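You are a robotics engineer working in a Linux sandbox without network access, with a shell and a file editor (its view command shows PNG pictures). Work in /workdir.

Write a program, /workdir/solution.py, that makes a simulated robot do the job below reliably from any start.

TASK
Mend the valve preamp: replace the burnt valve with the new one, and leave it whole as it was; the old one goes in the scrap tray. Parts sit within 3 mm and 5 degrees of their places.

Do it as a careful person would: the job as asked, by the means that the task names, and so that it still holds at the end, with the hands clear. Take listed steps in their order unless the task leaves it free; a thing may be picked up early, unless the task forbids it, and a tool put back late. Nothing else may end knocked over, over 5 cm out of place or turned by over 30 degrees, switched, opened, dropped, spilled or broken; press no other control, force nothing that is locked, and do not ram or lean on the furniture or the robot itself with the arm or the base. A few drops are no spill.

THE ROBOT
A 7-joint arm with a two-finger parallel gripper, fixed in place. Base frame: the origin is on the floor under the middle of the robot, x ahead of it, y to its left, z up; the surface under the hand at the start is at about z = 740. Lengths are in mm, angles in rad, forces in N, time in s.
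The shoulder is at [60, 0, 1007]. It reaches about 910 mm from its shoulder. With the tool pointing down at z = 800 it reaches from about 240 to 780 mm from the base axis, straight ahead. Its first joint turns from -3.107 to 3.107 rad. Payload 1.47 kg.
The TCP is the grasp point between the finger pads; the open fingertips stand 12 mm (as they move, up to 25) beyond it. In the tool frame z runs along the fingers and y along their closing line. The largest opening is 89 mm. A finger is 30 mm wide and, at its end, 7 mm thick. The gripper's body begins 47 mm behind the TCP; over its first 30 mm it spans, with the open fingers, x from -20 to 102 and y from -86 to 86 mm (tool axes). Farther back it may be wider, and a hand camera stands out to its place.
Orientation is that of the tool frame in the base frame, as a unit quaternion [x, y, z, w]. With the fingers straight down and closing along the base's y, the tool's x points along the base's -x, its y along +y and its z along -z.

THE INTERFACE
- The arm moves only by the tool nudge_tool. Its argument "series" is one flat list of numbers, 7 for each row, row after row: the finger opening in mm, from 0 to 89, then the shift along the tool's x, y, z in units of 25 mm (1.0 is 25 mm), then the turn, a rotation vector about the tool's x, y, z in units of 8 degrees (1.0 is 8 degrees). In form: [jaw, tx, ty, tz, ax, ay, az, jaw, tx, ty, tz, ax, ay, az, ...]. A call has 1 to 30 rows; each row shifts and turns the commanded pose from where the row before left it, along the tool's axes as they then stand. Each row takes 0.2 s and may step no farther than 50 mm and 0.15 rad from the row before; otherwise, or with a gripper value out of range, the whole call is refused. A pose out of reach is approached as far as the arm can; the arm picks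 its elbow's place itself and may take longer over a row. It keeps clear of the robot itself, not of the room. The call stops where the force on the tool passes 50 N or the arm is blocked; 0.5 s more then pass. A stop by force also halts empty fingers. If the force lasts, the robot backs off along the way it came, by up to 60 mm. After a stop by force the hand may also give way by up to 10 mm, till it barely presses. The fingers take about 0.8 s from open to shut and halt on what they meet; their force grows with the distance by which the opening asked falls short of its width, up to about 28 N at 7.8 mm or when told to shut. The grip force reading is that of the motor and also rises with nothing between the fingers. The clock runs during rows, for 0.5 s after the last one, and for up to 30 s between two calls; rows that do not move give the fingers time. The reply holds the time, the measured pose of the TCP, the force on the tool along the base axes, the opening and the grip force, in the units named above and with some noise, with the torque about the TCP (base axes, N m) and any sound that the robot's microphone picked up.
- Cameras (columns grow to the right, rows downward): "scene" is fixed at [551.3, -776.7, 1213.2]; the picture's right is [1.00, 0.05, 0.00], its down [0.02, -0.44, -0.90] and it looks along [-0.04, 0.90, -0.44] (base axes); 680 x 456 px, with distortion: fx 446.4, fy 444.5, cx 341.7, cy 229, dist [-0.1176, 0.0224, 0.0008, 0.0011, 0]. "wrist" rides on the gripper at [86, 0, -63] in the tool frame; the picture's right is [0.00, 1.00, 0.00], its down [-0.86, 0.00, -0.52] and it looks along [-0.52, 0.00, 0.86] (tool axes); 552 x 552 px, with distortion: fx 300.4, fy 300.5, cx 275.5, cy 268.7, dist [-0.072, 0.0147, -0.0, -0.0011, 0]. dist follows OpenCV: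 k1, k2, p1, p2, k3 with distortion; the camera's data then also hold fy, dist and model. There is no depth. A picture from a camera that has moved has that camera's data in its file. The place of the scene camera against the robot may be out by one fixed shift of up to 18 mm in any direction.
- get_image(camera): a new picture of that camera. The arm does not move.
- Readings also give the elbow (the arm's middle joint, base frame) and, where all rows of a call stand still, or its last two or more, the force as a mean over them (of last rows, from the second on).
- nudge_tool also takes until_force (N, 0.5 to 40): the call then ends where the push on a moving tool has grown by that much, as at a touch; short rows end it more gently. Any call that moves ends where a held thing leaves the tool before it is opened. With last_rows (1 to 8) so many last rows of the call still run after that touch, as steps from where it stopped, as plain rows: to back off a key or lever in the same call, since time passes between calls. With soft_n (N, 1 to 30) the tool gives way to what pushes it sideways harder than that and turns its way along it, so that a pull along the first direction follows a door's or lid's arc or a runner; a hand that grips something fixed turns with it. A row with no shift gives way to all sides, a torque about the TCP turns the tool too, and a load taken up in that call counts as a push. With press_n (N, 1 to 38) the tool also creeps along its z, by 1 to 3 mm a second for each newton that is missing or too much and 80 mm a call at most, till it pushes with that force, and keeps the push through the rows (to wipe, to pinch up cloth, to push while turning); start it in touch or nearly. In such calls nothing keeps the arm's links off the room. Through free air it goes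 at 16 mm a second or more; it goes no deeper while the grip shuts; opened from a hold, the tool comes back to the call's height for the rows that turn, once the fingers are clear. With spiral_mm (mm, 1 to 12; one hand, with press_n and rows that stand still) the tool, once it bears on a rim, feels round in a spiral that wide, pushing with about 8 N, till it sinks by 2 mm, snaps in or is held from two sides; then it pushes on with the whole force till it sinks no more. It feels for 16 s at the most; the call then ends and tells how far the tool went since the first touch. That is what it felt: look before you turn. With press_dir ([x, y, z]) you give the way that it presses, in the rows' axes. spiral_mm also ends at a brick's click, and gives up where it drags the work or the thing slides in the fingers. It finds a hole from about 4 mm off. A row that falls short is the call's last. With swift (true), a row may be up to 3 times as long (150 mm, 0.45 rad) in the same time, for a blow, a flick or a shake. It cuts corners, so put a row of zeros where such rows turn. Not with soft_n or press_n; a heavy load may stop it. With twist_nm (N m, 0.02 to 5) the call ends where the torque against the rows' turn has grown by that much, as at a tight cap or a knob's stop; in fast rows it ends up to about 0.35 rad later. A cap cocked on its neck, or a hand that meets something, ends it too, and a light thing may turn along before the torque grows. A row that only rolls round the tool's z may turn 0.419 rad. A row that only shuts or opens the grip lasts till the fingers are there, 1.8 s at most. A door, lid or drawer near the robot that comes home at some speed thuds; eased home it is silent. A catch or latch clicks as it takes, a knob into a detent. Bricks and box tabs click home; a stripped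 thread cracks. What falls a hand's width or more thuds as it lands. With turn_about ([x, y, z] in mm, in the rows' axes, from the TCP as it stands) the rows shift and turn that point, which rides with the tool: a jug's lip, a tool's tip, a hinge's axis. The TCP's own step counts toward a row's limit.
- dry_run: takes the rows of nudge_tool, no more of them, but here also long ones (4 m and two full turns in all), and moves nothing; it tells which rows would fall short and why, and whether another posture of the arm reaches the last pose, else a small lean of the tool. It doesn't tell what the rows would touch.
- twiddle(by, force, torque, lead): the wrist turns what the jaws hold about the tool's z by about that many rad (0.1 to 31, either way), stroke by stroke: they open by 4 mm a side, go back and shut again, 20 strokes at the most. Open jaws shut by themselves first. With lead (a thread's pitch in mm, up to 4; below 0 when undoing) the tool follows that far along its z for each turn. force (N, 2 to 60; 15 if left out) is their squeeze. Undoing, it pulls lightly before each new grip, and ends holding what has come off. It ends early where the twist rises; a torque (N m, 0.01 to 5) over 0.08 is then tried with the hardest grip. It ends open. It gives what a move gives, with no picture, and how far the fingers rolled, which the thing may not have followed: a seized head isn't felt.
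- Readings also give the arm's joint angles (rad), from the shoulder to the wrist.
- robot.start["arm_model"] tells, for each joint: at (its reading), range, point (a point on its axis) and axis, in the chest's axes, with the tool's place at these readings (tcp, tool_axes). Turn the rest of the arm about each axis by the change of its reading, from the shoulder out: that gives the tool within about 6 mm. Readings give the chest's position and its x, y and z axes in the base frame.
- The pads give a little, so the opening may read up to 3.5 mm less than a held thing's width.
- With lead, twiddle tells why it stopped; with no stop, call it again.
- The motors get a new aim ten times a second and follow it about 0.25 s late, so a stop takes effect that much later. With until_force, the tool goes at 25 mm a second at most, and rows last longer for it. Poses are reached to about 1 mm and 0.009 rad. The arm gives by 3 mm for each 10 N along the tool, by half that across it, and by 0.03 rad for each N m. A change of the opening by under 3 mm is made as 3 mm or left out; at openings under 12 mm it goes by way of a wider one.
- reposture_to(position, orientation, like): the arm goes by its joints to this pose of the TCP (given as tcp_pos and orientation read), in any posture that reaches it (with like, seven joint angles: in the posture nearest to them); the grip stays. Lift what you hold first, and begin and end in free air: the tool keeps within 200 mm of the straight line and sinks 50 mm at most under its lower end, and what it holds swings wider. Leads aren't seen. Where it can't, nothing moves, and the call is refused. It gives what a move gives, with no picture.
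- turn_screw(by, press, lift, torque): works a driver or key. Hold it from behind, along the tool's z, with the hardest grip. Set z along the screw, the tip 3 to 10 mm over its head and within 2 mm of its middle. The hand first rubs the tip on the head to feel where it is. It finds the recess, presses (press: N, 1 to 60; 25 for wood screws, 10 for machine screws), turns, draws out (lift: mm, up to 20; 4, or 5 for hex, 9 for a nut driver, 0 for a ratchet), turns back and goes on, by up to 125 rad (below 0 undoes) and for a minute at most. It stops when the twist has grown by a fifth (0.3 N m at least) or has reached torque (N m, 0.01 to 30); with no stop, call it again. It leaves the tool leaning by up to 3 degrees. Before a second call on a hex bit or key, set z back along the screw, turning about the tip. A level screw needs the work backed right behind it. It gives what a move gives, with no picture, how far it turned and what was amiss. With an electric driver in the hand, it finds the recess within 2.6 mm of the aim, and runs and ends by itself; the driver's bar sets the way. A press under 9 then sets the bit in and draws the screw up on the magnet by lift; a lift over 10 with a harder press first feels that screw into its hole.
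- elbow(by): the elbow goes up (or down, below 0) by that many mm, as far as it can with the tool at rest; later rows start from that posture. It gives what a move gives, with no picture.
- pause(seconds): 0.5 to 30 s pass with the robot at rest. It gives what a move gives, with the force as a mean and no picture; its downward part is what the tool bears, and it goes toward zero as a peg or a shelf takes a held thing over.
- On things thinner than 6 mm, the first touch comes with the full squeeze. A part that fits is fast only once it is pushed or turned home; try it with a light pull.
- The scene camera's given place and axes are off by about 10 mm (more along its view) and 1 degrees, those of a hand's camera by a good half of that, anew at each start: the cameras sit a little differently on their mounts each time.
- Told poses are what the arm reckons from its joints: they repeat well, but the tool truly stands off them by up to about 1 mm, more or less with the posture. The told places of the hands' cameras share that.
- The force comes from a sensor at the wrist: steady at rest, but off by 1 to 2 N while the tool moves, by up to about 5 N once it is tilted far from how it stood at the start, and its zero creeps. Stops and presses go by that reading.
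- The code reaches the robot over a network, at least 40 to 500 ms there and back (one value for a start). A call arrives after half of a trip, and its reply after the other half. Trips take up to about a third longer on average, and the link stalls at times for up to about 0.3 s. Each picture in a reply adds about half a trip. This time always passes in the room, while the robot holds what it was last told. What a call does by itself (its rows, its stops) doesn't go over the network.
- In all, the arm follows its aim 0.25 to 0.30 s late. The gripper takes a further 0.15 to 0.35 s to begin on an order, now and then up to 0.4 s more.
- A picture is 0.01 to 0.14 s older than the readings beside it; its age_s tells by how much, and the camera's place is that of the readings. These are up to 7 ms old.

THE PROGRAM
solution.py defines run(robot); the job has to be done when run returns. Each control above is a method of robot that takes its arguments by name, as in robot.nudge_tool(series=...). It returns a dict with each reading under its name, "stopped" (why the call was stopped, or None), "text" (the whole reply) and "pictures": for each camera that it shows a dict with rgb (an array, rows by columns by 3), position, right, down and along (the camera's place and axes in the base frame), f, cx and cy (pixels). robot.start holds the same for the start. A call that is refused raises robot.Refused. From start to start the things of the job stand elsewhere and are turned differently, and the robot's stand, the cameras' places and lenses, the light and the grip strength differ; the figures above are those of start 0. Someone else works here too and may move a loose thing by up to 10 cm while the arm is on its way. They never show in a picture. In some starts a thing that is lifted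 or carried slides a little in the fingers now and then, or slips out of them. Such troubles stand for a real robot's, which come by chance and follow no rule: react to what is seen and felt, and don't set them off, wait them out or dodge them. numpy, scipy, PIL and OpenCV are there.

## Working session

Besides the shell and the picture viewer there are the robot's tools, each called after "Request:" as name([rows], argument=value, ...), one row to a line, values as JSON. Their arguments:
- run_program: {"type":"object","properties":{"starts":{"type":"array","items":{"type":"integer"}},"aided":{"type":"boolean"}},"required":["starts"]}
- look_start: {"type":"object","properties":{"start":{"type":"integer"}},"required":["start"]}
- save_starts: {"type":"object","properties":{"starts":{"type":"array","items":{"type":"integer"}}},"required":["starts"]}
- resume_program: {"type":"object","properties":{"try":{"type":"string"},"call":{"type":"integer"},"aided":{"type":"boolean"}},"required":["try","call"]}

Start 0 reads:
time: 0.0
tcp_pos: [351.2, 171.0, 1102.3]
orientation: [0.0, 1.0, 0.0, 0.0]
force: [0.0, 0.0, 0.0]
moment: [0.0, 0.0, 0.0]
width: 88.8
grip_force: 0.1
joint angles: [1.094, -0.522, -0.407, 2.091, -0.199, 1.536, -2.4]
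elbow: [30.9, -102.0, 1284.9]
chest position: [-0.1, -0.1, 1007.1]
chest axes: [[1.0, -0.0004, 0.0], [0.0004, 1.0, 0.0], [0.0, 0.0, 1.0]]
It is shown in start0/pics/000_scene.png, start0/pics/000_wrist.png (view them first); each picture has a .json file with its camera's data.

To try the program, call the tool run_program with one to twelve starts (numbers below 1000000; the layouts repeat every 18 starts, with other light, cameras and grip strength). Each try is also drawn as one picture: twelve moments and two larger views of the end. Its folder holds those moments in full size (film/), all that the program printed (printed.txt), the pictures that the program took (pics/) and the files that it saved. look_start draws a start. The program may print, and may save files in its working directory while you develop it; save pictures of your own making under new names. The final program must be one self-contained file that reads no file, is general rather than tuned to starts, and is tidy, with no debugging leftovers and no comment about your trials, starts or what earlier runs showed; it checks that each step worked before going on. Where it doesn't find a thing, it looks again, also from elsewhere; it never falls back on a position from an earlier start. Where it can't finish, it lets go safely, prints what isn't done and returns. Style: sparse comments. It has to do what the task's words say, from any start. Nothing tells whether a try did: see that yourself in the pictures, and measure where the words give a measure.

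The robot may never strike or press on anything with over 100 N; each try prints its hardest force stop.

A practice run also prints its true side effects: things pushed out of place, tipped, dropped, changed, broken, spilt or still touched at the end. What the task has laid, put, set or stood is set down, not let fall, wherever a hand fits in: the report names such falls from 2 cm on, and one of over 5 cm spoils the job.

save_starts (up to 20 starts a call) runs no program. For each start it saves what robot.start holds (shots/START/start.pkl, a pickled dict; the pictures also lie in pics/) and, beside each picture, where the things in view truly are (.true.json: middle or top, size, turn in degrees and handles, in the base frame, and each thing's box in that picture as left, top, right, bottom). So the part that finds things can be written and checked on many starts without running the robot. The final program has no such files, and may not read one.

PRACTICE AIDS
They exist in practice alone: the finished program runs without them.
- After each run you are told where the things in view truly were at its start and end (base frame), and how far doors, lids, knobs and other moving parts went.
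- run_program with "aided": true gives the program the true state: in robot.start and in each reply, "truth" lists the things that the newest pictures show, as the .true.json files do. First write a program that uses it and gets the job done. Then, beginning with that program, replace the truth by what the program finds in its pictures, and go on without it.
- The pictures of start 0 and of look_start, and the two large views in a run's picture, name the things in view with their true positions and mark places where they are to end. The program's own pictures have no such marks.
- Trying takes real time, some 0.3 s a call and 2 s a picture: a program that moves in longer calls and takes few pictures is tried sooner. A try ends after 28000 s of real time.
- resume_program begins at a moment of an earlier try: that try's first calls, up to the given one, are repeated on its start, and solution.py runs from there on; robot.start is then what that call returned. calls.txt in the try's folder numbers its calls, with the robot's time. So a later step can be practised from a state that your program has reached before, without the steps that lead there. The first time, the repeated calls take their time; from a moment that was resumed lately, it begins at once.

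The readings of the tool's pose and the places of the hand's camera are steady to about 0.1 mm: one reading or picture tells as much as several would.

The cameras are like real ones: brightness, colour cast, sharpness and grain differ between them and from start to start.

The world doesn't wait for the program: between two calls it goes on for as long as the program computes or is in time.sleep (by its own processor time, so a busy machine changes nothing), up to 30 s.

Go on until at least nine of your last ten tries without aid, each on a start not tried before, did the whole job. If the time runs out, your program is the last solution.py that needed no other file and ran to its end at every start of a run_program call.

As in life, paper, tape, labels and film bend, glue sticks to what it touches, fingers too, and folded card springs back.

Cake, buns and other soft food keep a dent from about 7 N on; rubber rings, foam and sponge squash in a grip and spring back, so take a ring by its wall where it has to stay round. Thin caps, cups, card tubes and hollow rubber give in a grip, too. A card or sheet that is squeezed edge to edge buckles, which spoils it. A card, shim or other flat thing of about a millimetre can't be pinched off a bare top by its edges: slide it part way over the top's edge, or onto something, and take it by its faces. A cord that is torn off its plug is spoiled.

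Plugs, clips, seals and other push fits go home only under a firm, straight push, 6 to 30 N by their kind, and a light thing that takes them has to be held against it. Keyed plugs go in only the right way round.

```bash
cd /workdir; ls -laR . | head -50; cat start0/pics/*.json; nproc; python3 -c "import cv2, scipy, numpy; print(cv2.__version__, scipy.__version__, numpy.__version__)"
```

```text
.:
total 16
drwxr-xr-x  4 agent agent 4096 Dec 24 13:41 .
drwxr-xr-x 22 root  root  4096 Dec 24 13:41 ..
drwxr-xr-x  2 agent agent 4096 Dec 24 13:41 pics
drwxr-xr-x  3 agent agent 4096 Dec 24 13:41 start0

./pics:
total 8
drwxr-xr-x 2 agent agent 4096 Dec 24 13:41 .
drwxr-xr-x 4 agent agent 4096 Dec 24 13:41 ..

./start0:
total 12
drwxr-xr-x 3 agent agent 4096 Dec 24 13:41 .
drwxr-xr-x 4 agent agent 4096 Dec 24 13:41 ..
drwxr-xr-x 2 agent agent 4096 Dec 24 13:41 pics

./start0/pics:
total 892
drwxr-xr-x 2 agent agent   4096 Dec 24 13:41 .
drwxr-xr-x 3 agent agent   4096 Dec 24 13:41 ..
-rw-r--r-- 1 agent agent    274 Jan  1  1970 000_scene.json
-rw-r--r-- 1 agent agent 475843 Jan  1  1970 000_scene.png
-rw-r--r-- 1 agent agent    269 Jan  1  1970 000_wrist.json
-rw-r--r-- 1 agent agent 414186 Jan  1  1970 000_wrist.png
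{"position": [551.3, -776.7, 1213.2], "right": [0.9988, 0.0492, 0.0], "down": [0.0217, -0.4402, -0.8976], "along": [-0.0442, 0.8966, -0.4407], "f": 446.4, "cx": 341.7, "cy": 229.0, "fy": 444.5, "dist": [-0.1176, 0.0224, 0.0008, 0.0011, 0], "model": "radial", "age_s": 0.096}{"position": [264.8, 171.9, 1165.6], "right": [-0.0005, 1.0, 0.0005], "down": [0.8557, 0.0002, 0.5175], "along": [0.5175, 0.0007, -0.8557], "f": 300.4, "cx": 275.5, "cy": 268.7, "fy": 300.5, "dist": [-0.072, 0.0147, -0.0, -0.0011, 0], "model": "radial", "age_s": 0.028}2
4.12.0 1.16.1 2.3.5
```

View /workdir/start0/pics/000_scene.png

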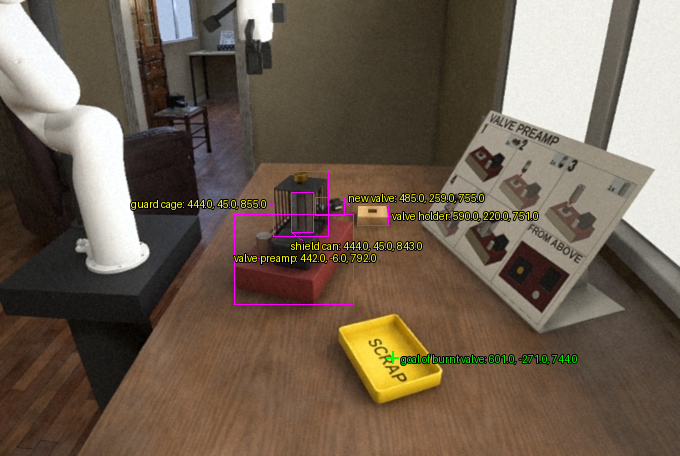

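View /workdir/start0/pics/000_wrist.png

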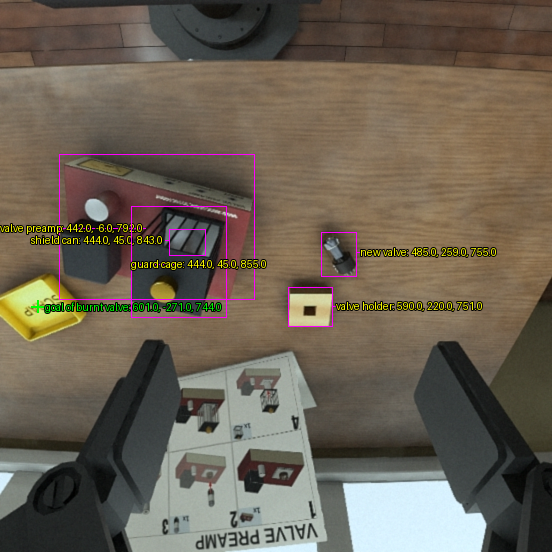

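Request:
save_starts(starts=[0,1,2,3,4,5,6,7,8,9,10,11,12,13,14,15,16,17])

```text
shots/0: start.pkl, pics/000_scene.true.json, pics/000_wrist.true.json
shots/1: start.pkl, pics/000_scene.true.json, pics/000_wrist.true.json
shots/2: start.pkl, pics/000_scene.true.json, pics/000_wrist.true.json
shots/3: start.pkl, pics/000_scene.true.json, pics/000_wrist.true.json
shots/4: start.pkl, pics/000_scene.true.json, pics/000_wrist.true.json
shots/5: start.pkl, pics/000_scene.true.json, pics/000_wrist.true.json
shots/6: start.pkl, pics/000_scene.true.json, pics/000_wrist.true.json
shots/7: start.pkl, pics/000_scene.true.json, pics/000_wrist.true.json
shots/8: start.pkl, pics/000_scene.true.json, pics/000_wrist.true.json
shots/9: start.pkl, pics/000_scene.true.json, pics/000_wrist.true.json
shots/10: start.pkl, pics/000_scene.true.json, pics/000_wrist.true.json
shots/11: start.pkl, pics/000_scene.true.json, pics/000_wrist.true.json
shots/12: start.pkl, pics/000_scene.true.json, pics/000_wrist.true.json
shots/13: start.pkl, pics/000_scene.true.json, pics/000_wrist.true.json
shots/14: start.pkl, pics/000_scene.true.json, pics/000_wrist.true.json
shots/15: start.pkl, pics/000_scene.true.json, pics/000_wrist.true.json
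shots/16: start.pkl, pics/000_scene.true.json, pics/000_wrist.true.json
shots/17: start.pkl, pics/000_scene.true.json, pics/000_wrist.true.json
```

```bash
cd /workdir; ls shots/0 shots/0/pics; cat shots/0/pics/*.true.json; python3 -c "
import pickle
s=pickle.load(open('shots/0/start.pkl','rb'))
for k,v in s.items():
    if k=='pictures':
        for c,p in v.items(): print(c,{a:(b if a!='rgb' else b.shape) for a,b in p.items()})
    else: print(k,v)
"
```

```text
shots/0:
pics
start.pkl

shots/0/pics:
000_scene.json
000_scene.png
000_scene.true.json
000_wrist.json
000_wrist.png
000_wrist.true.json
{"time_s": 0.0, "things": [{"name": "valve preamp", "centre": [442.0, -6.0, 792.0], "size": [240.0, 150.0, 104.0], "yaw": -105.0, "tilt": 0, "foot_top_z": [740.0, 844.0], "box": [234, 214, 353, 304]}, {"name": "new valve", "centre": [485.0, 259.0, 755.0], "size": [32.0, 32.0, 79.0], "yaw": -69.0, "tilt": 92, "foot_top_z": [736.0, 775.0], "box": [315, 197, 344, 215]}, {"name": "shield can", "centre": [444.0, 45.0, 843.0], "size": [41.0, 41.0, 86.0], "yaw": -105.0, "tilt": 0, "foot_top_z": [800.0, 886.0], "box": [291, 192, 313, 232]}, {"name": "guard cage", "centre": [444.0, 45.0, 855.0], "size": [81.0, 81.0, 122.0], "yaw": -105.0, "tilt": 0, "foot_top_z": [794.0, 916.0], "box": [273, 171, 328, 236]}, {"name": "scrap tray", "top": [601.0, -271.0, 744.0], "size": [132.0, 92.0], "yaw": -67.0}, {"name": "valve holder", "centre": [590.0, 220.0, 751.0], "size": [70.0, 70.0, 22.0], "yaw": -90.0, "tilt": 0, "foot_top_z": [740.0, 762.0], "box": [357, 205, 388, 225]}]}{"time_s": 0.0, "things": [{"name": "valve preamp", "centre": [442.0, -6.0, 792.0], "size": [240.0, 150.0, 104.0], "yaw": -105.0, "tilt": 0, "foot_top_z": [740.0, 844.0], "box": [59, 154, 254, 299]}, {"name": "new valve",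 "centre": [485.0, 259.0, 755.0], "size": [32.0, 32.0, 79.0], "yaw": -69.0, "tilt": 92, "foot_top_z": [736.0, 775.0], "box": [321, 232, 356, 276]}, {"name": "shield can", "centre": [444.0, 45.0, 843.0], "size": [41.0, 41.0, 86.0], "yaw": -105.0, "tilt": 0, "foot_top_z": [800.0, 886.0], "box": [169, 229, 205, 255]}, {"name": "guard cage", "centre": [444.0, 45.0, 855.0], "size": [81.0, 81.0, 122.0], "yaw": -105.0, "tilt": 0, "foot_top_z": [794.0, 916.0], "box": [131, 206, 226, 317]}, {"name": "scrap tray", "top": [601.0, -271.0, 744.0], "size": [132.0, 92.0], "yaw": -67.0}, {"name": "valve holder", "centre": [590.0, 220.0, 751.0], "size": [70.0, 70.0, 22.0], "yaw": -90.0, "tilt": 0, "foot_top_z": [740.0, 762.0], "box": [288, 287, 332, 326]}]}stopped None
text time: 0.0
tcp_pos: [351.2, 171.0, 1102.3]
orientation: [0.0, 1.0, 0.0, 0.0]
force: [0.0, 0.0, 0.0]
moment: [0.0, 0.0, 0.0]
width: 88.8
grip_force: 0.1
joint angles: [1.094, -0.522, -0.407, 2.091, -0.199, 1.536, -2.4]
elbow: [30.9, -102.0, 1284.9]
chest position: [-0.1, -0.1, 1007.1]
chest axes: [[1.0, -0.0004, 0.0], [0.0004, 1.0, 0.0], [0.0, 0.0, 1.0]]
time 0.0
tcp_pos [351.2, 171.0, 1102.3]
orientation [0.0, 1.0, 0.0, 0.0]
force [0.0, 0.0, 0.0]
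moment [0.0, 0.0, 0.0]
width 88.8
grip_force 0.1
joint angles [1.094, -0.522, -0.407, 2.091, -0.199, 1.536, -2.4]
elbow [30.9, -102.0, 1284.9]
chest position [-0.1, -0.1, 1007.1]
chest axes [[1.0, -0.0004, 0.0], [0.0004, 1.0, 0.0], [0.0, 0.0, 1.0]]
scene {'position': array([ 551.3, -776.7, 1213.2]), 'right': array([0.9988, 0.0492, 0.    ]), 'down': array([ 0.0217, -0.4402, -0.8976]), 'along': array([-0.0442,  0.8966, -0.4407]), 'f': 446.4, 'cx': 341.7, 'cy': 229.0, 'fy': 444.5, 'dist': array([-0.1176,  0.0224,  0.0008,  0.0011,  0.    ]), 'model': 'radial', 'age_s': 0.096, 'rgb': (456, 680, 3)}
wrist {'position': array([ 264.8,  171.9, 1165.6]), 'right': array([-5.e-04,  1.e+00,  5.e-04]), 'down': array([8.557e-01, 2.000e-04, 5.175e-01]), 'along': array([ 5.175e-01,  7.000e-04, -8.557e-01]), 'f': 300.4, 'cx': 275.5, 'cy': 268.7, 'fy': 300.5, 'dist': array([-0.072 ,  0.0147, -0.    , -0.0011,  0.    ]), 'model': 'radial', 'age_s': 0.028, 'rgb': (552, 552, 3)}
arm_model {'at': [1.09432, -0.5215, -0.40753, 2.09143, -0.19932, 1.53606, -2.39896], 'range': [[-3.05433, 3.05433], [-2.02458, 2.05949], [-3.05433, 3.05433], [-0.05236, 3.15905], [-3.05433, 3.05433], [-1.65806, 3.10669], [-3.05433, 3.05433]], 'point': [[60.0, 0.0, 0.0], [60.0, 0.0, 0.0], [-6.9, -129.7, 254.1], [30.7, -102.1, 278.1], [295.1, 120.0, 342.2], [295.1, 120.0, 342.2], [351.1, 171.4, 245.2]], 'axis': [[0.0, 0.0, 1.0], [-0.8886, 0.4586, 0.0], [-0.2285, -0.4427, 0.8671], [-0.6583, 0.7264, 0.1974], [0.7359, 0.6762, -0.0346], [-0.6766, 0.7363, -0.0004], [0.0004, -0.0002, -1.0]], 'slides': [False, False, False, False, False, False, False], 'tcp': [351.1, 171.4, 95.4], 'tool_axes': [[-1.0, -0.0006, -0.0004], [-0.0006, 1.0, -0.0002], [0.0004, -0.0002, -1.0]]}
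```

```bash
cd /workdir; python3 -c "
import json,pickle
for i in range(18):
    s=pickle.load(open(f'shots/{i}/start.pkl','rb'))
    print(i,s['tcp_pos'],s['orientation'],s['chest position'], s['pictures']['scene']['position'], s['pictures']['wrist']['f'], s['pictures']['wrist']['rgb'].shape)
    d={}
    for c in ['scene','wrist']:
        for t in json.load(open(f'shots/{i}/pics/000_{c}.true.json'))['things']: d[t['name']]=t
    for t in d.values(): print('    ',{k:v for k,v in t.items() if k!='box'})
"
python3 -c "
import cv2,numpy as np
for c in ['scene','wrist']:
  for k in range(2):
    ims=[cv2.imread(f'/workdir/shots/{i}/pics/000_{c}.png') for i in range(9*k,9*k+9)]
    ims=[cv2.resize(i,(680,456) if c=='scene' else (552,552)) for i in ims]
    cv2.imwrite(f'/workdir/m_{c}{k}.png',np.vstack([np.hstack(ims[3*r:3*r+3]) for r in range(3)]))
"
```

```text
0 [351.2, 171.0, 1102.3] [0.0, 1.0, 0.0, 0.0] [-0.1, -0.1, 1007.1] [ 551.3 -776.7 1213.2] 300.4 (552, 552, 3)
     {'name': 'valve preamp', 'centre': [442.0, -6.0, 792.0], 'size': [240.0, 150.0, 104.0], 'yaw': -105.0, 'tilt': 0, 'foot_top_z': [740.0, 844.0]}
     {'name': 'new valve', 'centre': [485.0, 259.0, 755.0], 'size': [32.0, 32.0, 79.0], 'yaw': -69.0, 'tilt': 92, 'foot_top_z': [736.0, 775.0]}
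     {'name': 'shield can', 'centre': [444.0, 45.0, 843.0], 'size': [41.0, 41.0, 86.0], 'yaw': -105.0, 'tilt': 0, 'foot_top_z': [800.0, 886.0]}
     {'name': 'guard cage', 'centre': [444.0, 45.0, 855.0], 'size': [81.0, 81.0, 122.0], 'yaw': -105.0, 'tilt': 0, 'foot_top_z': [794.0, 916.0]}
     {'name': 'scrap tray', 'top': [601.0, -271.0, 744.0], 'size': [132.0, 92.0], 'yaw': -67.0}
     {'name': 'valve holder', 'centre': [590.0, 220.0, 751.0], 'size': [70.0, 70.0, 22.0], 'yaw': -90.0, 'tilt': 0, 'foot_top_z': [740.0, 762.0]}
1 [206.3, 302.4, 1080.6] [0.0, 1.0, 0.0, 0.0] [0.1, -0.1, 1006.9] [ 341.3 -446.1 1598.9] 300.4 (552, 552, 3)
     {'name': 'valve preamp', 'centre': [396.0, 313.0, 792.0], 'size': [240.0, 150.0, 104.0], 'yaw': -37.0, 'tilt': 0, 'foot_top_z': [740.0, 844.0]}
     {'name': 'new valve', 'centre': [478.0, 116.0, 755.0], 'size': [32.0, 32.0, 79.0], 'yaw': 38.0, 'tilt': 92, 'foot_top_z': [736.0, 775.0]}
     {'name': 'shield can', 'centre': [349.0, 333.0, 843.0], 'size': [41.0, 41.0, 86.0], 'yaw': -37.0, 'tilt': 0, 'foot_top_z': [800.0, 886.0]}
     {'name': 'guard cage', 'centre': [349.0, 333.0, 855.0], 'size': [81.0, 81.0, 122.0], 'yaw': -37.0, 'tilt': 0, 'foot_top_z': [794.0, 916.0]}
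     {'name': 'scrap tray', 'top': [471.0, -36.0, 744.0], 'size': [132.0, 92.0], 'yaw': -97.0}
2 [431.7, -166.7, 1042.1] [0.0, 1.0, 0.0, 0.0] [0.2, -0.0, 1007.2] [ -20.8  529.4 1810.7] 300.4 (552, 552, 3)
     {'name': 'valve preamp', 'centre': [433.0, 78.0, 792.0], 'size': [240.0, 150.0, 104.0], 'yaw': -122.0, 'tilt': 0, 'foot_top_z': [740.0, 844.0]}
     {'name': 'new valve', 'centre': [453.0, 258.0, 755.0], 'size': [32.0, 32.0, 79.0], 'yaw': -27.0, 'tilt': 92, 'foot_top_z': [736.0, 775.0]}
     {'name': 'shield can', 'centre': [450.0, 127.0, 843.0], 'size': [41.0, 41.0, 86.0], 'yaw': -122.0, 'tilt': 0, 'foot_top_z': [800.0, 886.0]}
     {'name': 'guard cage', 'centre': [450.0, 127.0, 855.0], 'size': [81.0, 81.0, 122.0], 'yaw': -122.0, 'tilt': 0, 'foot_top_z': [794.0, 916.0]}
     {'name': 'scrap tray', 'centre': [517.0, -191.0, 752.0], 'size': [140.0, 100.0, 25.0], 'yaw': -65.0, 'tilt': 0, 'foot_top_z': [740.0, 765.0]}
3 [450.4, 287.1, 1026.1] [0.0, 1.0, 0.0, 0.0] [0.0, -0.0, 1007.0] [-105.8  377.5 1520. ] 300.4 (552, 552, 3)
     {'name': 'valve preamp', 'centre': [369.0, 527.0, 792.0], 'size': [240.0, 150.0, 104.0], 'yaw': -46.0, 'tilt': 0, 'foot_top_z': [740.0, 844.0]}
     {'name': 'new valve', 'centre': [194.0, 710.0, 755.0], 'size': [32.0, 32.0, 79.0], 'yaw': 72.0, 'tilt': 92, 'foot_top_z': [736.0, 775.0]}
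     {'name': 'shield can', 'centre': [326.0, 555.0, 843.0], 'size': [41.0, 41.0, 86.0], 'yaw': -46.0, 'tilt': 0, 'foot_top_z': [800.0, 886.0]}
     {'name': 'guard cage', 'centre': [326.0, 555.0, 855.0], 'size': [81.0, 81.0, 122.0], 'yaw': -46.0, 'tilt': 0, 'foot_top_z': [794.0, 916.0]}
     {'name': 'scrap tray', 'centre': [639.0, 385.0, 752.0], 'size': [140.0, 100.0, 25.0], 'yaw': -30.0, 'tilt': 0, 'foot_top_z': [740.0, 765.0]}
4 [417.8, 198.4, 1049.1] [-0.001, 1.0, 0.0, 0.0] [-0.0, -0.2, 1007.0] [-463.8 1045.4 1721.9] 300.4 (552, 552, 3)
     {'name': 'valve preamp', 'centre': [321.0, 375.0, 792.0], 'size': [240.0, 150.0, 104.0], 'yaw': -49.0, 'tilt': 0, 'foot_top_z': [740.0, 844.0]}
     {'name': 'new valve', 'centre': [144.0, 475.0, 755.0], 'size': [32.0, 32.0, 79.0], 'yaw': -151.0, 'tilt': 92, 'foot_top_z': [736.0, 775.0]}
     {'name': 'shield can', 'centre': [280.0, 405.0, 843.0], 'size': [41.0, 41.0, 86.0], 'yaw': -49.0, 'tilt': 0, 'foot_top_z': [800.0, 886.0]}
     {'name': 'guard cage', 'centre': [280.0, 405.0, 855.0], 'size': [81.0, 81.0, 122.0], 'yaw': -49.0, 'tilt': 0, 'foot_top_z': [794.0, 916.0]}
     {'name': 'scrap tray', 'centre': [579.0, 423.0, 752.0], 'size': [140.0, 100.0, 25.0], 'yaw': -13.0, 'tilt': 0, 'foot_top_z': [740.0, 765.0]}
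5 [361.2, 177.7, 1094.8] [0.0, 1.0, 0.001, 0.001] [0.2, 0.1, 1006.8] [-219.7  900.8 1383.1] 300.4 (552, 552, 3)
     {'name': 'valve preamp', 'centre': [239.0, 589.0, 792.0], 'size': [240.0, 150.0, 104.0], 'yaw': -41.0, 'tilt': 0, 'foot_top_z': [740.0, 844.0]}
     {'name': 'new valve', 'centre': [436.0, 493.0, 755.0], 'size': [32.0, 32.0, 79.0], 'yaw': -103.0, 'tilt': 92, 'foot_top_z': [736.0, 775.0]}
     {'name': 'shield can', 'centre': [194.0, 613.0, 843.0], 'size': [41.0, 41.0, 86.0], 'yaw': -41.0, 'tilt': 0, 'foot_top_z': [800.0, 886.0]}
     {'name': 'guard cage', 'centre': [194.0, 613.0, 855.0], 'size': [81.0, 81.0, 122.0], 'yaw': -41.0, 'tilt': 0, 'foot_top_z': [794.0, 916.0]}
     {'name': 'scrap tray', 'centre': [559.0, 354.0, 752.0], 'size': [140.0, 100.0, 25.0], 'yaw': -58.0, 'tilt': 0, 'foot_top_z': [740.0, 765.0]}
6 [369.1, 292.3, 1076.6] [0.001, 1.0, 0.0, 0.0] [0.2, 0.2, 1007.1] [ 427.  -413.4 1592.2] 300.4 (552, 552, 3)
     {'name': 'valve preamp', 'centre': [612.0, 60.0, 792.0], 'size': [240.0, 150.0, 104.0], 'yaw': -109.0, 'tilt': 0, 'foot_top_z': [740.0, 844.0]}
     {'name': 'new valve', 'centre': [608.0, 316.0, 755.0], 'size': [32.0, 32.0, 79.0], 'yaw': 34.0, 'tilt': 92, 'foot_top_z': [736.0, 775.0]}
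     {'name': 'shield can', 'centre': [617.0, 112.0, 843.0], 'size': [41.0, 41.0, 86.0], 'yaw': -109.0, 'tilt': 0, 'foot_top_z': [800.0, 886.0]}
     {'name': 'guard cage', 'centre': [617.0, 112.0, 855.0], 'size': [81.0, 81.0, 122.0], 'yaw': -109.0, 'tilt': 0, 'foot_top_z': [794.0, 916.0]}
     {'name': 'scrap tray', 'top': [833.0, -161.0, 744.0], 'size': [132.0, 92.0], 'yaw': -59.0}
7 [420.5, 240.3, 1116.4] [0.0, 1.0, 0.0, 0.001] [-0.0, -0.1, 1007.0] [ 609.2 -622.8 1528.2] 300.4 (552, 552, 3)
     {'name': 'valve preamp', 'centre': [382.0, 270.0, 792.0], 'size': [240.0, 150.0, 104.0], 'yaw': -47.0, 'tilt': 0, 'foot_top_z': [740.0, 844.0]}
     {'name': 'new valve', 'centre': [237.0, 456.0, 755.0], 'size': [32.0, 32.0, 79.0], 'yaw': -37.0, 'tilt': 92, 'foot_top_z': [736.0, 775.0]}
     {'name': 'shield can', 'centre': [340.0, 299.0, 843.0], 'size': [41.0, 41.0, 86.0], 'yaw': -47.0, 'tilt': 0, 'foot_top_z': [800.0, 886.0]}
     {'name': 'guard cage', 'centre': [340.0, 299.0, 855.0], 'size': [81.0, 81.0, 122.0], 'yaw': -47.0, 'tilt': 0, 'foot_top_z': [794.0, 916.0]}
     {'name': 'scrap tray', 'centre': [533.0, 341.0, 752.0], 'size': [140.0, 100.0, 25.0], 'yaw': -55.0, 'tilt': 0, 'foot_top_z': [740.0, 765.0]}
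8 [265.3, -408.7, 1080.8] [0.0, 1.0, 0.0, 0.0] [-0.1, 0.0, 1007.1] [-714.6 -760.8 1913.2] 300.4 (552, 552, 3)
     {'name': 'valve preamp', 'centre': [438.0, -468.0, 792.0], 'size': [240.0, 150.0, 104.0], 'yaw': -72.0, 'tilt': 0, 'foot_top_z': [740.0, 844.0]}
     {'name': 'new valve', 'centre': [686.0, -349.0, 755.0], 'size': [32.0, 32.0, 79.0], 'yaw': -66.0, 'tilt': 92, 'foot_top_z': [736.0, 775.0]}
     {'name': 'shield can', 'centre': [411.0, -424.0, 843.0], 'size': [41.0, 41.0, 86.0], 'yaw': -72.0, 'tilt': 0, 'foot_top_z': [800.0, 886.0]}
     {'name': 'guard cage', 'centre': [411.0, -424.0, 855.0], 'size': [81.0, 81.0, 122.0], 'yaw': -72.0, 'tilt': 0, 'foot_top_z': [794.0, 916.0]}
     {'name': 'scrap tray', 'centre': [274.0, -613.0, 752.0], 'size': [140.0, 100.0, 25.0], 'yaw': -133.0, 'tilt': 0, 'foot_top_z': [740.0, 765.0]}
9 [385.8, -21.3, 1095.8] [0.001, 1.0, 0.0, -0.001] [0.1, 0.2, 1007.1] [-1.0000e-01 -5.1680e+02  1.3697e+03] 300.4 (552, 552, 3)
     {'name': 'valve preamp', 'centre': [564.0, -90.0, 792.0], 'size': [240.0, 150.0, 104.0], 'yaw': -78.0, 'tilt': 0, 'foot_top_z': [740.0, 844.0]}
     {'name': 'new valve', 'centre': [752.0, 98.0, 755.0], 'size': [32.0, 32.0, 79.0], 'yaw': -140.0, 'tilt': 92, 'foot_top_z': [736.0, 775.0]}
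     {'name': 'shield can', 'centre': [541.0, -44.0, 843.0], 'size': [41.0, 41.0, 86.0], 'yaw': -78.0, 'tilt': 0, 'foot_top_z': [800.0, 886.0]}
     {'name': 'guard cage', 'centre': [541.0, -44.0, 855.0], 'size': [81.0, 81.0, 122.0], 'yaw': -78.0, 'tilt': 0, 'foot_top_z': [794.0, 916.0]}
     {'name': 'scrap tray', 'top': [754.0, -280.0, 744.0], 'size': [132.0, 92.0], 'yaw': -87.0}
10 [255.0, 332.0, 1034.1] [0.0, 1.0, 0.0, 0.001] [-0.0, 0.0, 1006.9] [ 364.3 -284.4 1445.1] 300.4 (552, 552, 3)
     {'name': 'valve preamp', 'centre': [212.0, 458.0, 792.0], 'size': [240.0, 150.0, 104.0], 'yaw': -49.0, 'tilt': 0, 'foot_top_z': [740.0, 844.0]}
     {'name': 'new valve', 'centre': [343.0, 699.0, 755.0], 'size': [32.0, 32.0, 79.0], 'yaw': 67.0, 'tilt': 94, 'foot_top_z': [731.0, 780.0]}
     {'name': 'shield can', 'centre': [170.0, 488.0, 843.0], 'size': [41.0, 41.0, 86.0], 'yaw': -49.0, 'tilt': 0, 'foot_top_z': [800.0, 886.0]}
     {'name': 'guard cage', 'centre': [170.0, 488.0, 855.0], 'size': [81.0, 81.0, 122.0], 'yaw': -49.0, 'tilt': 0, 'foot_top_z': [794.0, 916.0]}
     {'name': 'scrap tray', 'centre': [594.0, 355.0, 752.0], 'size': [140.0, 100.0, 25.0], 'yaw': -14.0, 'tilt': 0, 'foot_top_z': [740.0, 765.0]}
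     {'name': 'valve holder', 'centre': [256.0, 658.0, 751.0], 'size': [70.0, 70.0, 22.0], 'yaw': -82.0, 'tilt': 0, 'foot_top_z': [740.0, 762.0]}
11 [110.3, 376.7, 1054.6] [0.0, 1.0, 0.0, 0.0] [0.1, 0.1, 1007.0] [-289.4  713.  1247. ] 300.4 (552, 552, 3)
     {'name': 'valve preamp', 'centre': [316.0, 364.0, 792.0], 'size': [240.0, 150.0, 104.0], 'yaw': -37.0, 'tilt': 0, 'foot_top_z': [740.0, 844.0]}
     {'name': 'new valve', 'centre': [213.0, 495.0, 755.0], 'size': [32.0, 32.0, 79.0], 'yaw': -141.0, 'tilt': 92, 'foot_top_z': [736.0, 775.0]}
     {'name': 'shield can', 'centre': [269.0, 385.0, 843.0], 'size': [41.0, 41.0, 86.0], 'yaw': -37.0, 'tilt': 0, 'foot_top_z': [800.0, 886.0]}
     {'name': 'guard cage', 'centre': [269.0, 385.0, 855.0], 'size': [81.0, 81.0, 122.0], 'yaw': -37.0, 'tilt': 0, 'foot_top_z': [794.0, 916.0]}
     {'name': 'scrap tray', 'top': [595.0, 256.0, 744.0], 'size': [132.0, 92.0], 'yaw': -42.0}
     {'name': 'valve holder', 'centre': [262.0, 644.0, 751.0], 'size': [70.0, 70.0, 22.0], 'yaw': -45.0, 'tilt': 0, 'foot_top_z': [740.0, 762.0]}
12 [121.5, 495.0, 1116.4] [0.0, 1.0, 0.0, 0.001] [-0.1, -0.1, 1007.1] [ 515.5  -98.  1541.6] 300.4 (552, 552, 3)
     {'name': 'valve preamp', 'centre': [210.0, 522.0, 792.0], 'size': [240.0, 150.0, 104.0], 'yaw': -57.0, 'tilt': 0, 'foot_top_z': [740.0, 844.0]}
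     {'name': 'new valve', 'centre': [132.0, 757.0, 756.0], 'size': [32.0, 32.0, 79.0], 'yaw': -35.0, 'tilt': 93, 'foot_top_z': [735.0, 777.0]}
     {'name': 'shield can', 'centre': [172.0, 558.0, 843.0], 'size': [41.0, 41.0, 86.0], 'yaw': -57.0, 'tilt': 0, 'foot_top_z': [800.0, 886.0]}
     {'name': 'guard cage', 'centre': [172.0, 558.0, 855.0], 'size': [81.0, 81.0, 122.0], 'yaw': -57.0, 'tilt': 0, 'foot_top_z': [794.0, 916.0]}
     {'name': 'scrap tray', 'top': [429.0, 386.0, 744.0], 'size': [132.0, 92.0], 'yaw': -60.0}
13 [345.6, 406.3, 1026.3] [0.0, 1.0, 0.0, 0.0] [-0.3, 0.2, 1007.0] [ 350.8 -593.9 1684.8] 300.4 (552, 552, 3)
     {'name': 'valve preamp', 'centre': [364.0, 324.0, 792.0], 'size': [240.0, 150.0, 104.0], 'yaw': -20.0, 'tilt': 0, 'foot_top_z': [740.0, 844.0]}
     {'name': 'new valve', 'centre': [193.0, 505.0, 755.0], 'size': [32.0, 32.0, 79.0], 'yaw': 34.0, 'tilt': 92, 'foot_top_z': [736.0, 775.0]}
     {'name': 'shield can', 'centre': [313.0, 329.0, 843.0], 'size': [41.0, 41.0, 86.0], 'yaw': -20.0, 'tilt': 0, 'foot_top_z': [800.0, 886.0]}
     {'name': 'guard cage', 'centre': [313.0, 329.0, 855.0], 'size': [81.0, 81.0, 122.0], 'yaw': -20.0, 'tilt': 0, 'foot_top_z': [794.0, 916.0]}
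     {'name': 'scrap tray', 'top': [701.0, 420.0, 744.0], 'size': [132.0, 92.0], 'yaw': -56.0}
     {'name': 'valve holder', 'centre': [297.0, 679.0, 751.0], 'size': [70.0, 70.0, 22.0], 'yaw': -45.0, 'tilt': 0, 'foot_top_z': [740.0, 762.0]}
14 [434.5, 310.4, 1033.0] [0.0, 1.0, 0.0, 0.0] [0.1, -0.2, 1006.8] [1088.2 -597.4 2054. ] 300.4 (552, 552, 3)
     {'name': 'valve preamp', 'centre': [497.0, 275.0, 792.0], 'size': [240.0, 150.0, 104.0], 'yaw': -37.0, 'tilt': 0, 'foot_top_z': [740.0, 844.0]}
     {'name': 'new valve', 'centre': [343.0, 386.0, 755.0], 'size': [32.0, 32.0, 79.0], 'yaw': 137.0, 'tilt': 92, 'foot_top_z': [736.0, 775.0]}
     {'name': 'shield can', 'centre': [450.0, 296.0, 843.0], 'size': [41.0, 41.0, 86.0], 'yaw': -37.0, 'tilt': 0, 'foot_top_z': [800.0, 886.0]}
     {'name': 'guard cage', 'centre': [450.0, 296.0, 855.0], 'size': [81.0, 81.0, 122.0], 'yaw': -37.0, 'tilt': 0, 'foot_top_z': [794.0, 916.0]}
     {'name': 'scrap tray', 'centre': [730.0, 343.0, 752.0], 'size': [140.0, 100.0, 25.0], 'yaw': -41.0, 'tilt': 0, 'foot_top_z': [740.0, 765.0]}
     {'name': 'valve holder', 'centre': [403.0, 643.0, 751.0], 'size': [70.0, 70.0, 22.0], 'yaw': -45.0, 'tilt': 0, 'foot_top_z': [740.0, 762.0]}
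15 [359.4, 291.5, 1096.9] [0.0, 1.0, 0.0, 0.001] [0.0, 0.1, 1007.0] [-467.7 1307.6 1413.1] 300.4 (552, 552, 3)
     {'name': 'valve preamp', 'centre': [196.0, 579.0, 792.0], 'size': [240.0, 150.0, 104.0], 'yaw': -42.0, 'tilt': 0, 'foot_top_z': [740.0, 844.0]}
     {'name': 'new valve', 'centre': [278.0, 712.0, 755.0], 'size': [32.0, 32.0, 79.0], 'yaw': -111.0, 'tilt': 94, 'foot_top_z': [733.0, 778.0]}
     {'name': 'shield can', 'centre': [151.0, 604.0, 843.0], 'size': [41.0, 41.0, 86.0], 'yaw': -42.0, 'tilt': 0, 'foot_top_z': [800.0, 886.0]}
     {'name': 'guard cage', 'centre': [151.0, 604.0, 855.0], 'size': [81.0, 81.0, 122.0], 'yaw': -42.0, 'tilt': 0, 'foot_top_z': [794.0, 916.0]}
     {'name': 'scrap tray', 'centre': [383.0, 405.0, 752.0], 'size': [140.0, 100.0, 25.0], 'yaw': -29.0, 'tilt': 0, 'foot_top_z': [740.0, 765.0]}
16 [239.4, 364.3, 1087.1] [0.0, 1.0, 0.0, 0.0] [0.0, -0.2, 1007.0] [ 446.4 -416.7 1628.1] 300.4 (552, 552, 3)
     {'name': 'valve preamp', 'centre': [537.0, 168.0, 792.0], 'size': [240.0, 150.0, 104.0], 'yaw': -84.0, 'tilt': 0, 'foot_top_z': [740.0, 844.0]}
     {'name': 'new valve', 'centre': [729.0, 84.0, 755.0], 'size': [32.0, 32.0, 79.0], 'yaw': 155.0, 'tilt': 92, 'foot_top_z': [736.0, 775.0]}
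     {'name': 'shield can', 'centre': [520.0, 217.0, 843.0], 'size': [41.0, 41.0, 86.0], 'yaw': -84.0, 'tilt': 0, 'foot_top_z': [800.0, 886.0]}
     {'name': 'guard cage', 'centre': [520.0, 217.0, 855.0], 'size': [81.0, 81.0, 122.0], 'yaw': -84.0, 'tilt': 0, 'foot_top_z': [794.0, 916.0]}
     {'name': 'scrap tray', 'top': [562.0, -61.0, 744.0], 'size': [132.0, 92.0], 'yaw': -168.0}
17 [473.0, -96.1, 1043.6] [0.001, 1.0, 0.0, 0.0] [-0.2, 0.1, 1007.0] [ 378.2  537.1 1580.6] 300.4 (552, 552, 3)
     {'name': 'valve preamp', 'centre': [501.0, -2.0, 792.0], 'size': [240.0, 150.0, 104.0], 'yaw': -95.0, 'tilt': 0, 'foot_top_z': [740.0, 844.0]}
     {'name': 'new valve', 'centre': [662.0, 240.0, 755.0], 'size': [32.0, 32.0, 79.0], 'yaw': -173.0, 'tilt': 92, 'foot_top_z': [736.0, 775.0]}
     {'name': 'shield can', 'centre': [494.0, 49.0, 843.0], 'size': [41.0, 41.0, 86.0], 'yaw': -95.0, 'tilt': 0, 'foot_top_z': [800.0, 886.0]}
     {'name': 'guard cage', 'centre': [494.0, 49.0, 855.0], 'size': [81.0, 81.0, 122.0], 'yaw': -95.0, 'tilt': 0, 'foot_top_z': [794.0, 916.0]}
     {'name': 'scrap tray', 'centre': [738.0, 22.0, 752.0], 'size': [140.0, 100.0, 25.0], 'yaw': -113.0, 'tilt': 0, 'foot_top_z': [740.0, 765.0]}
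```

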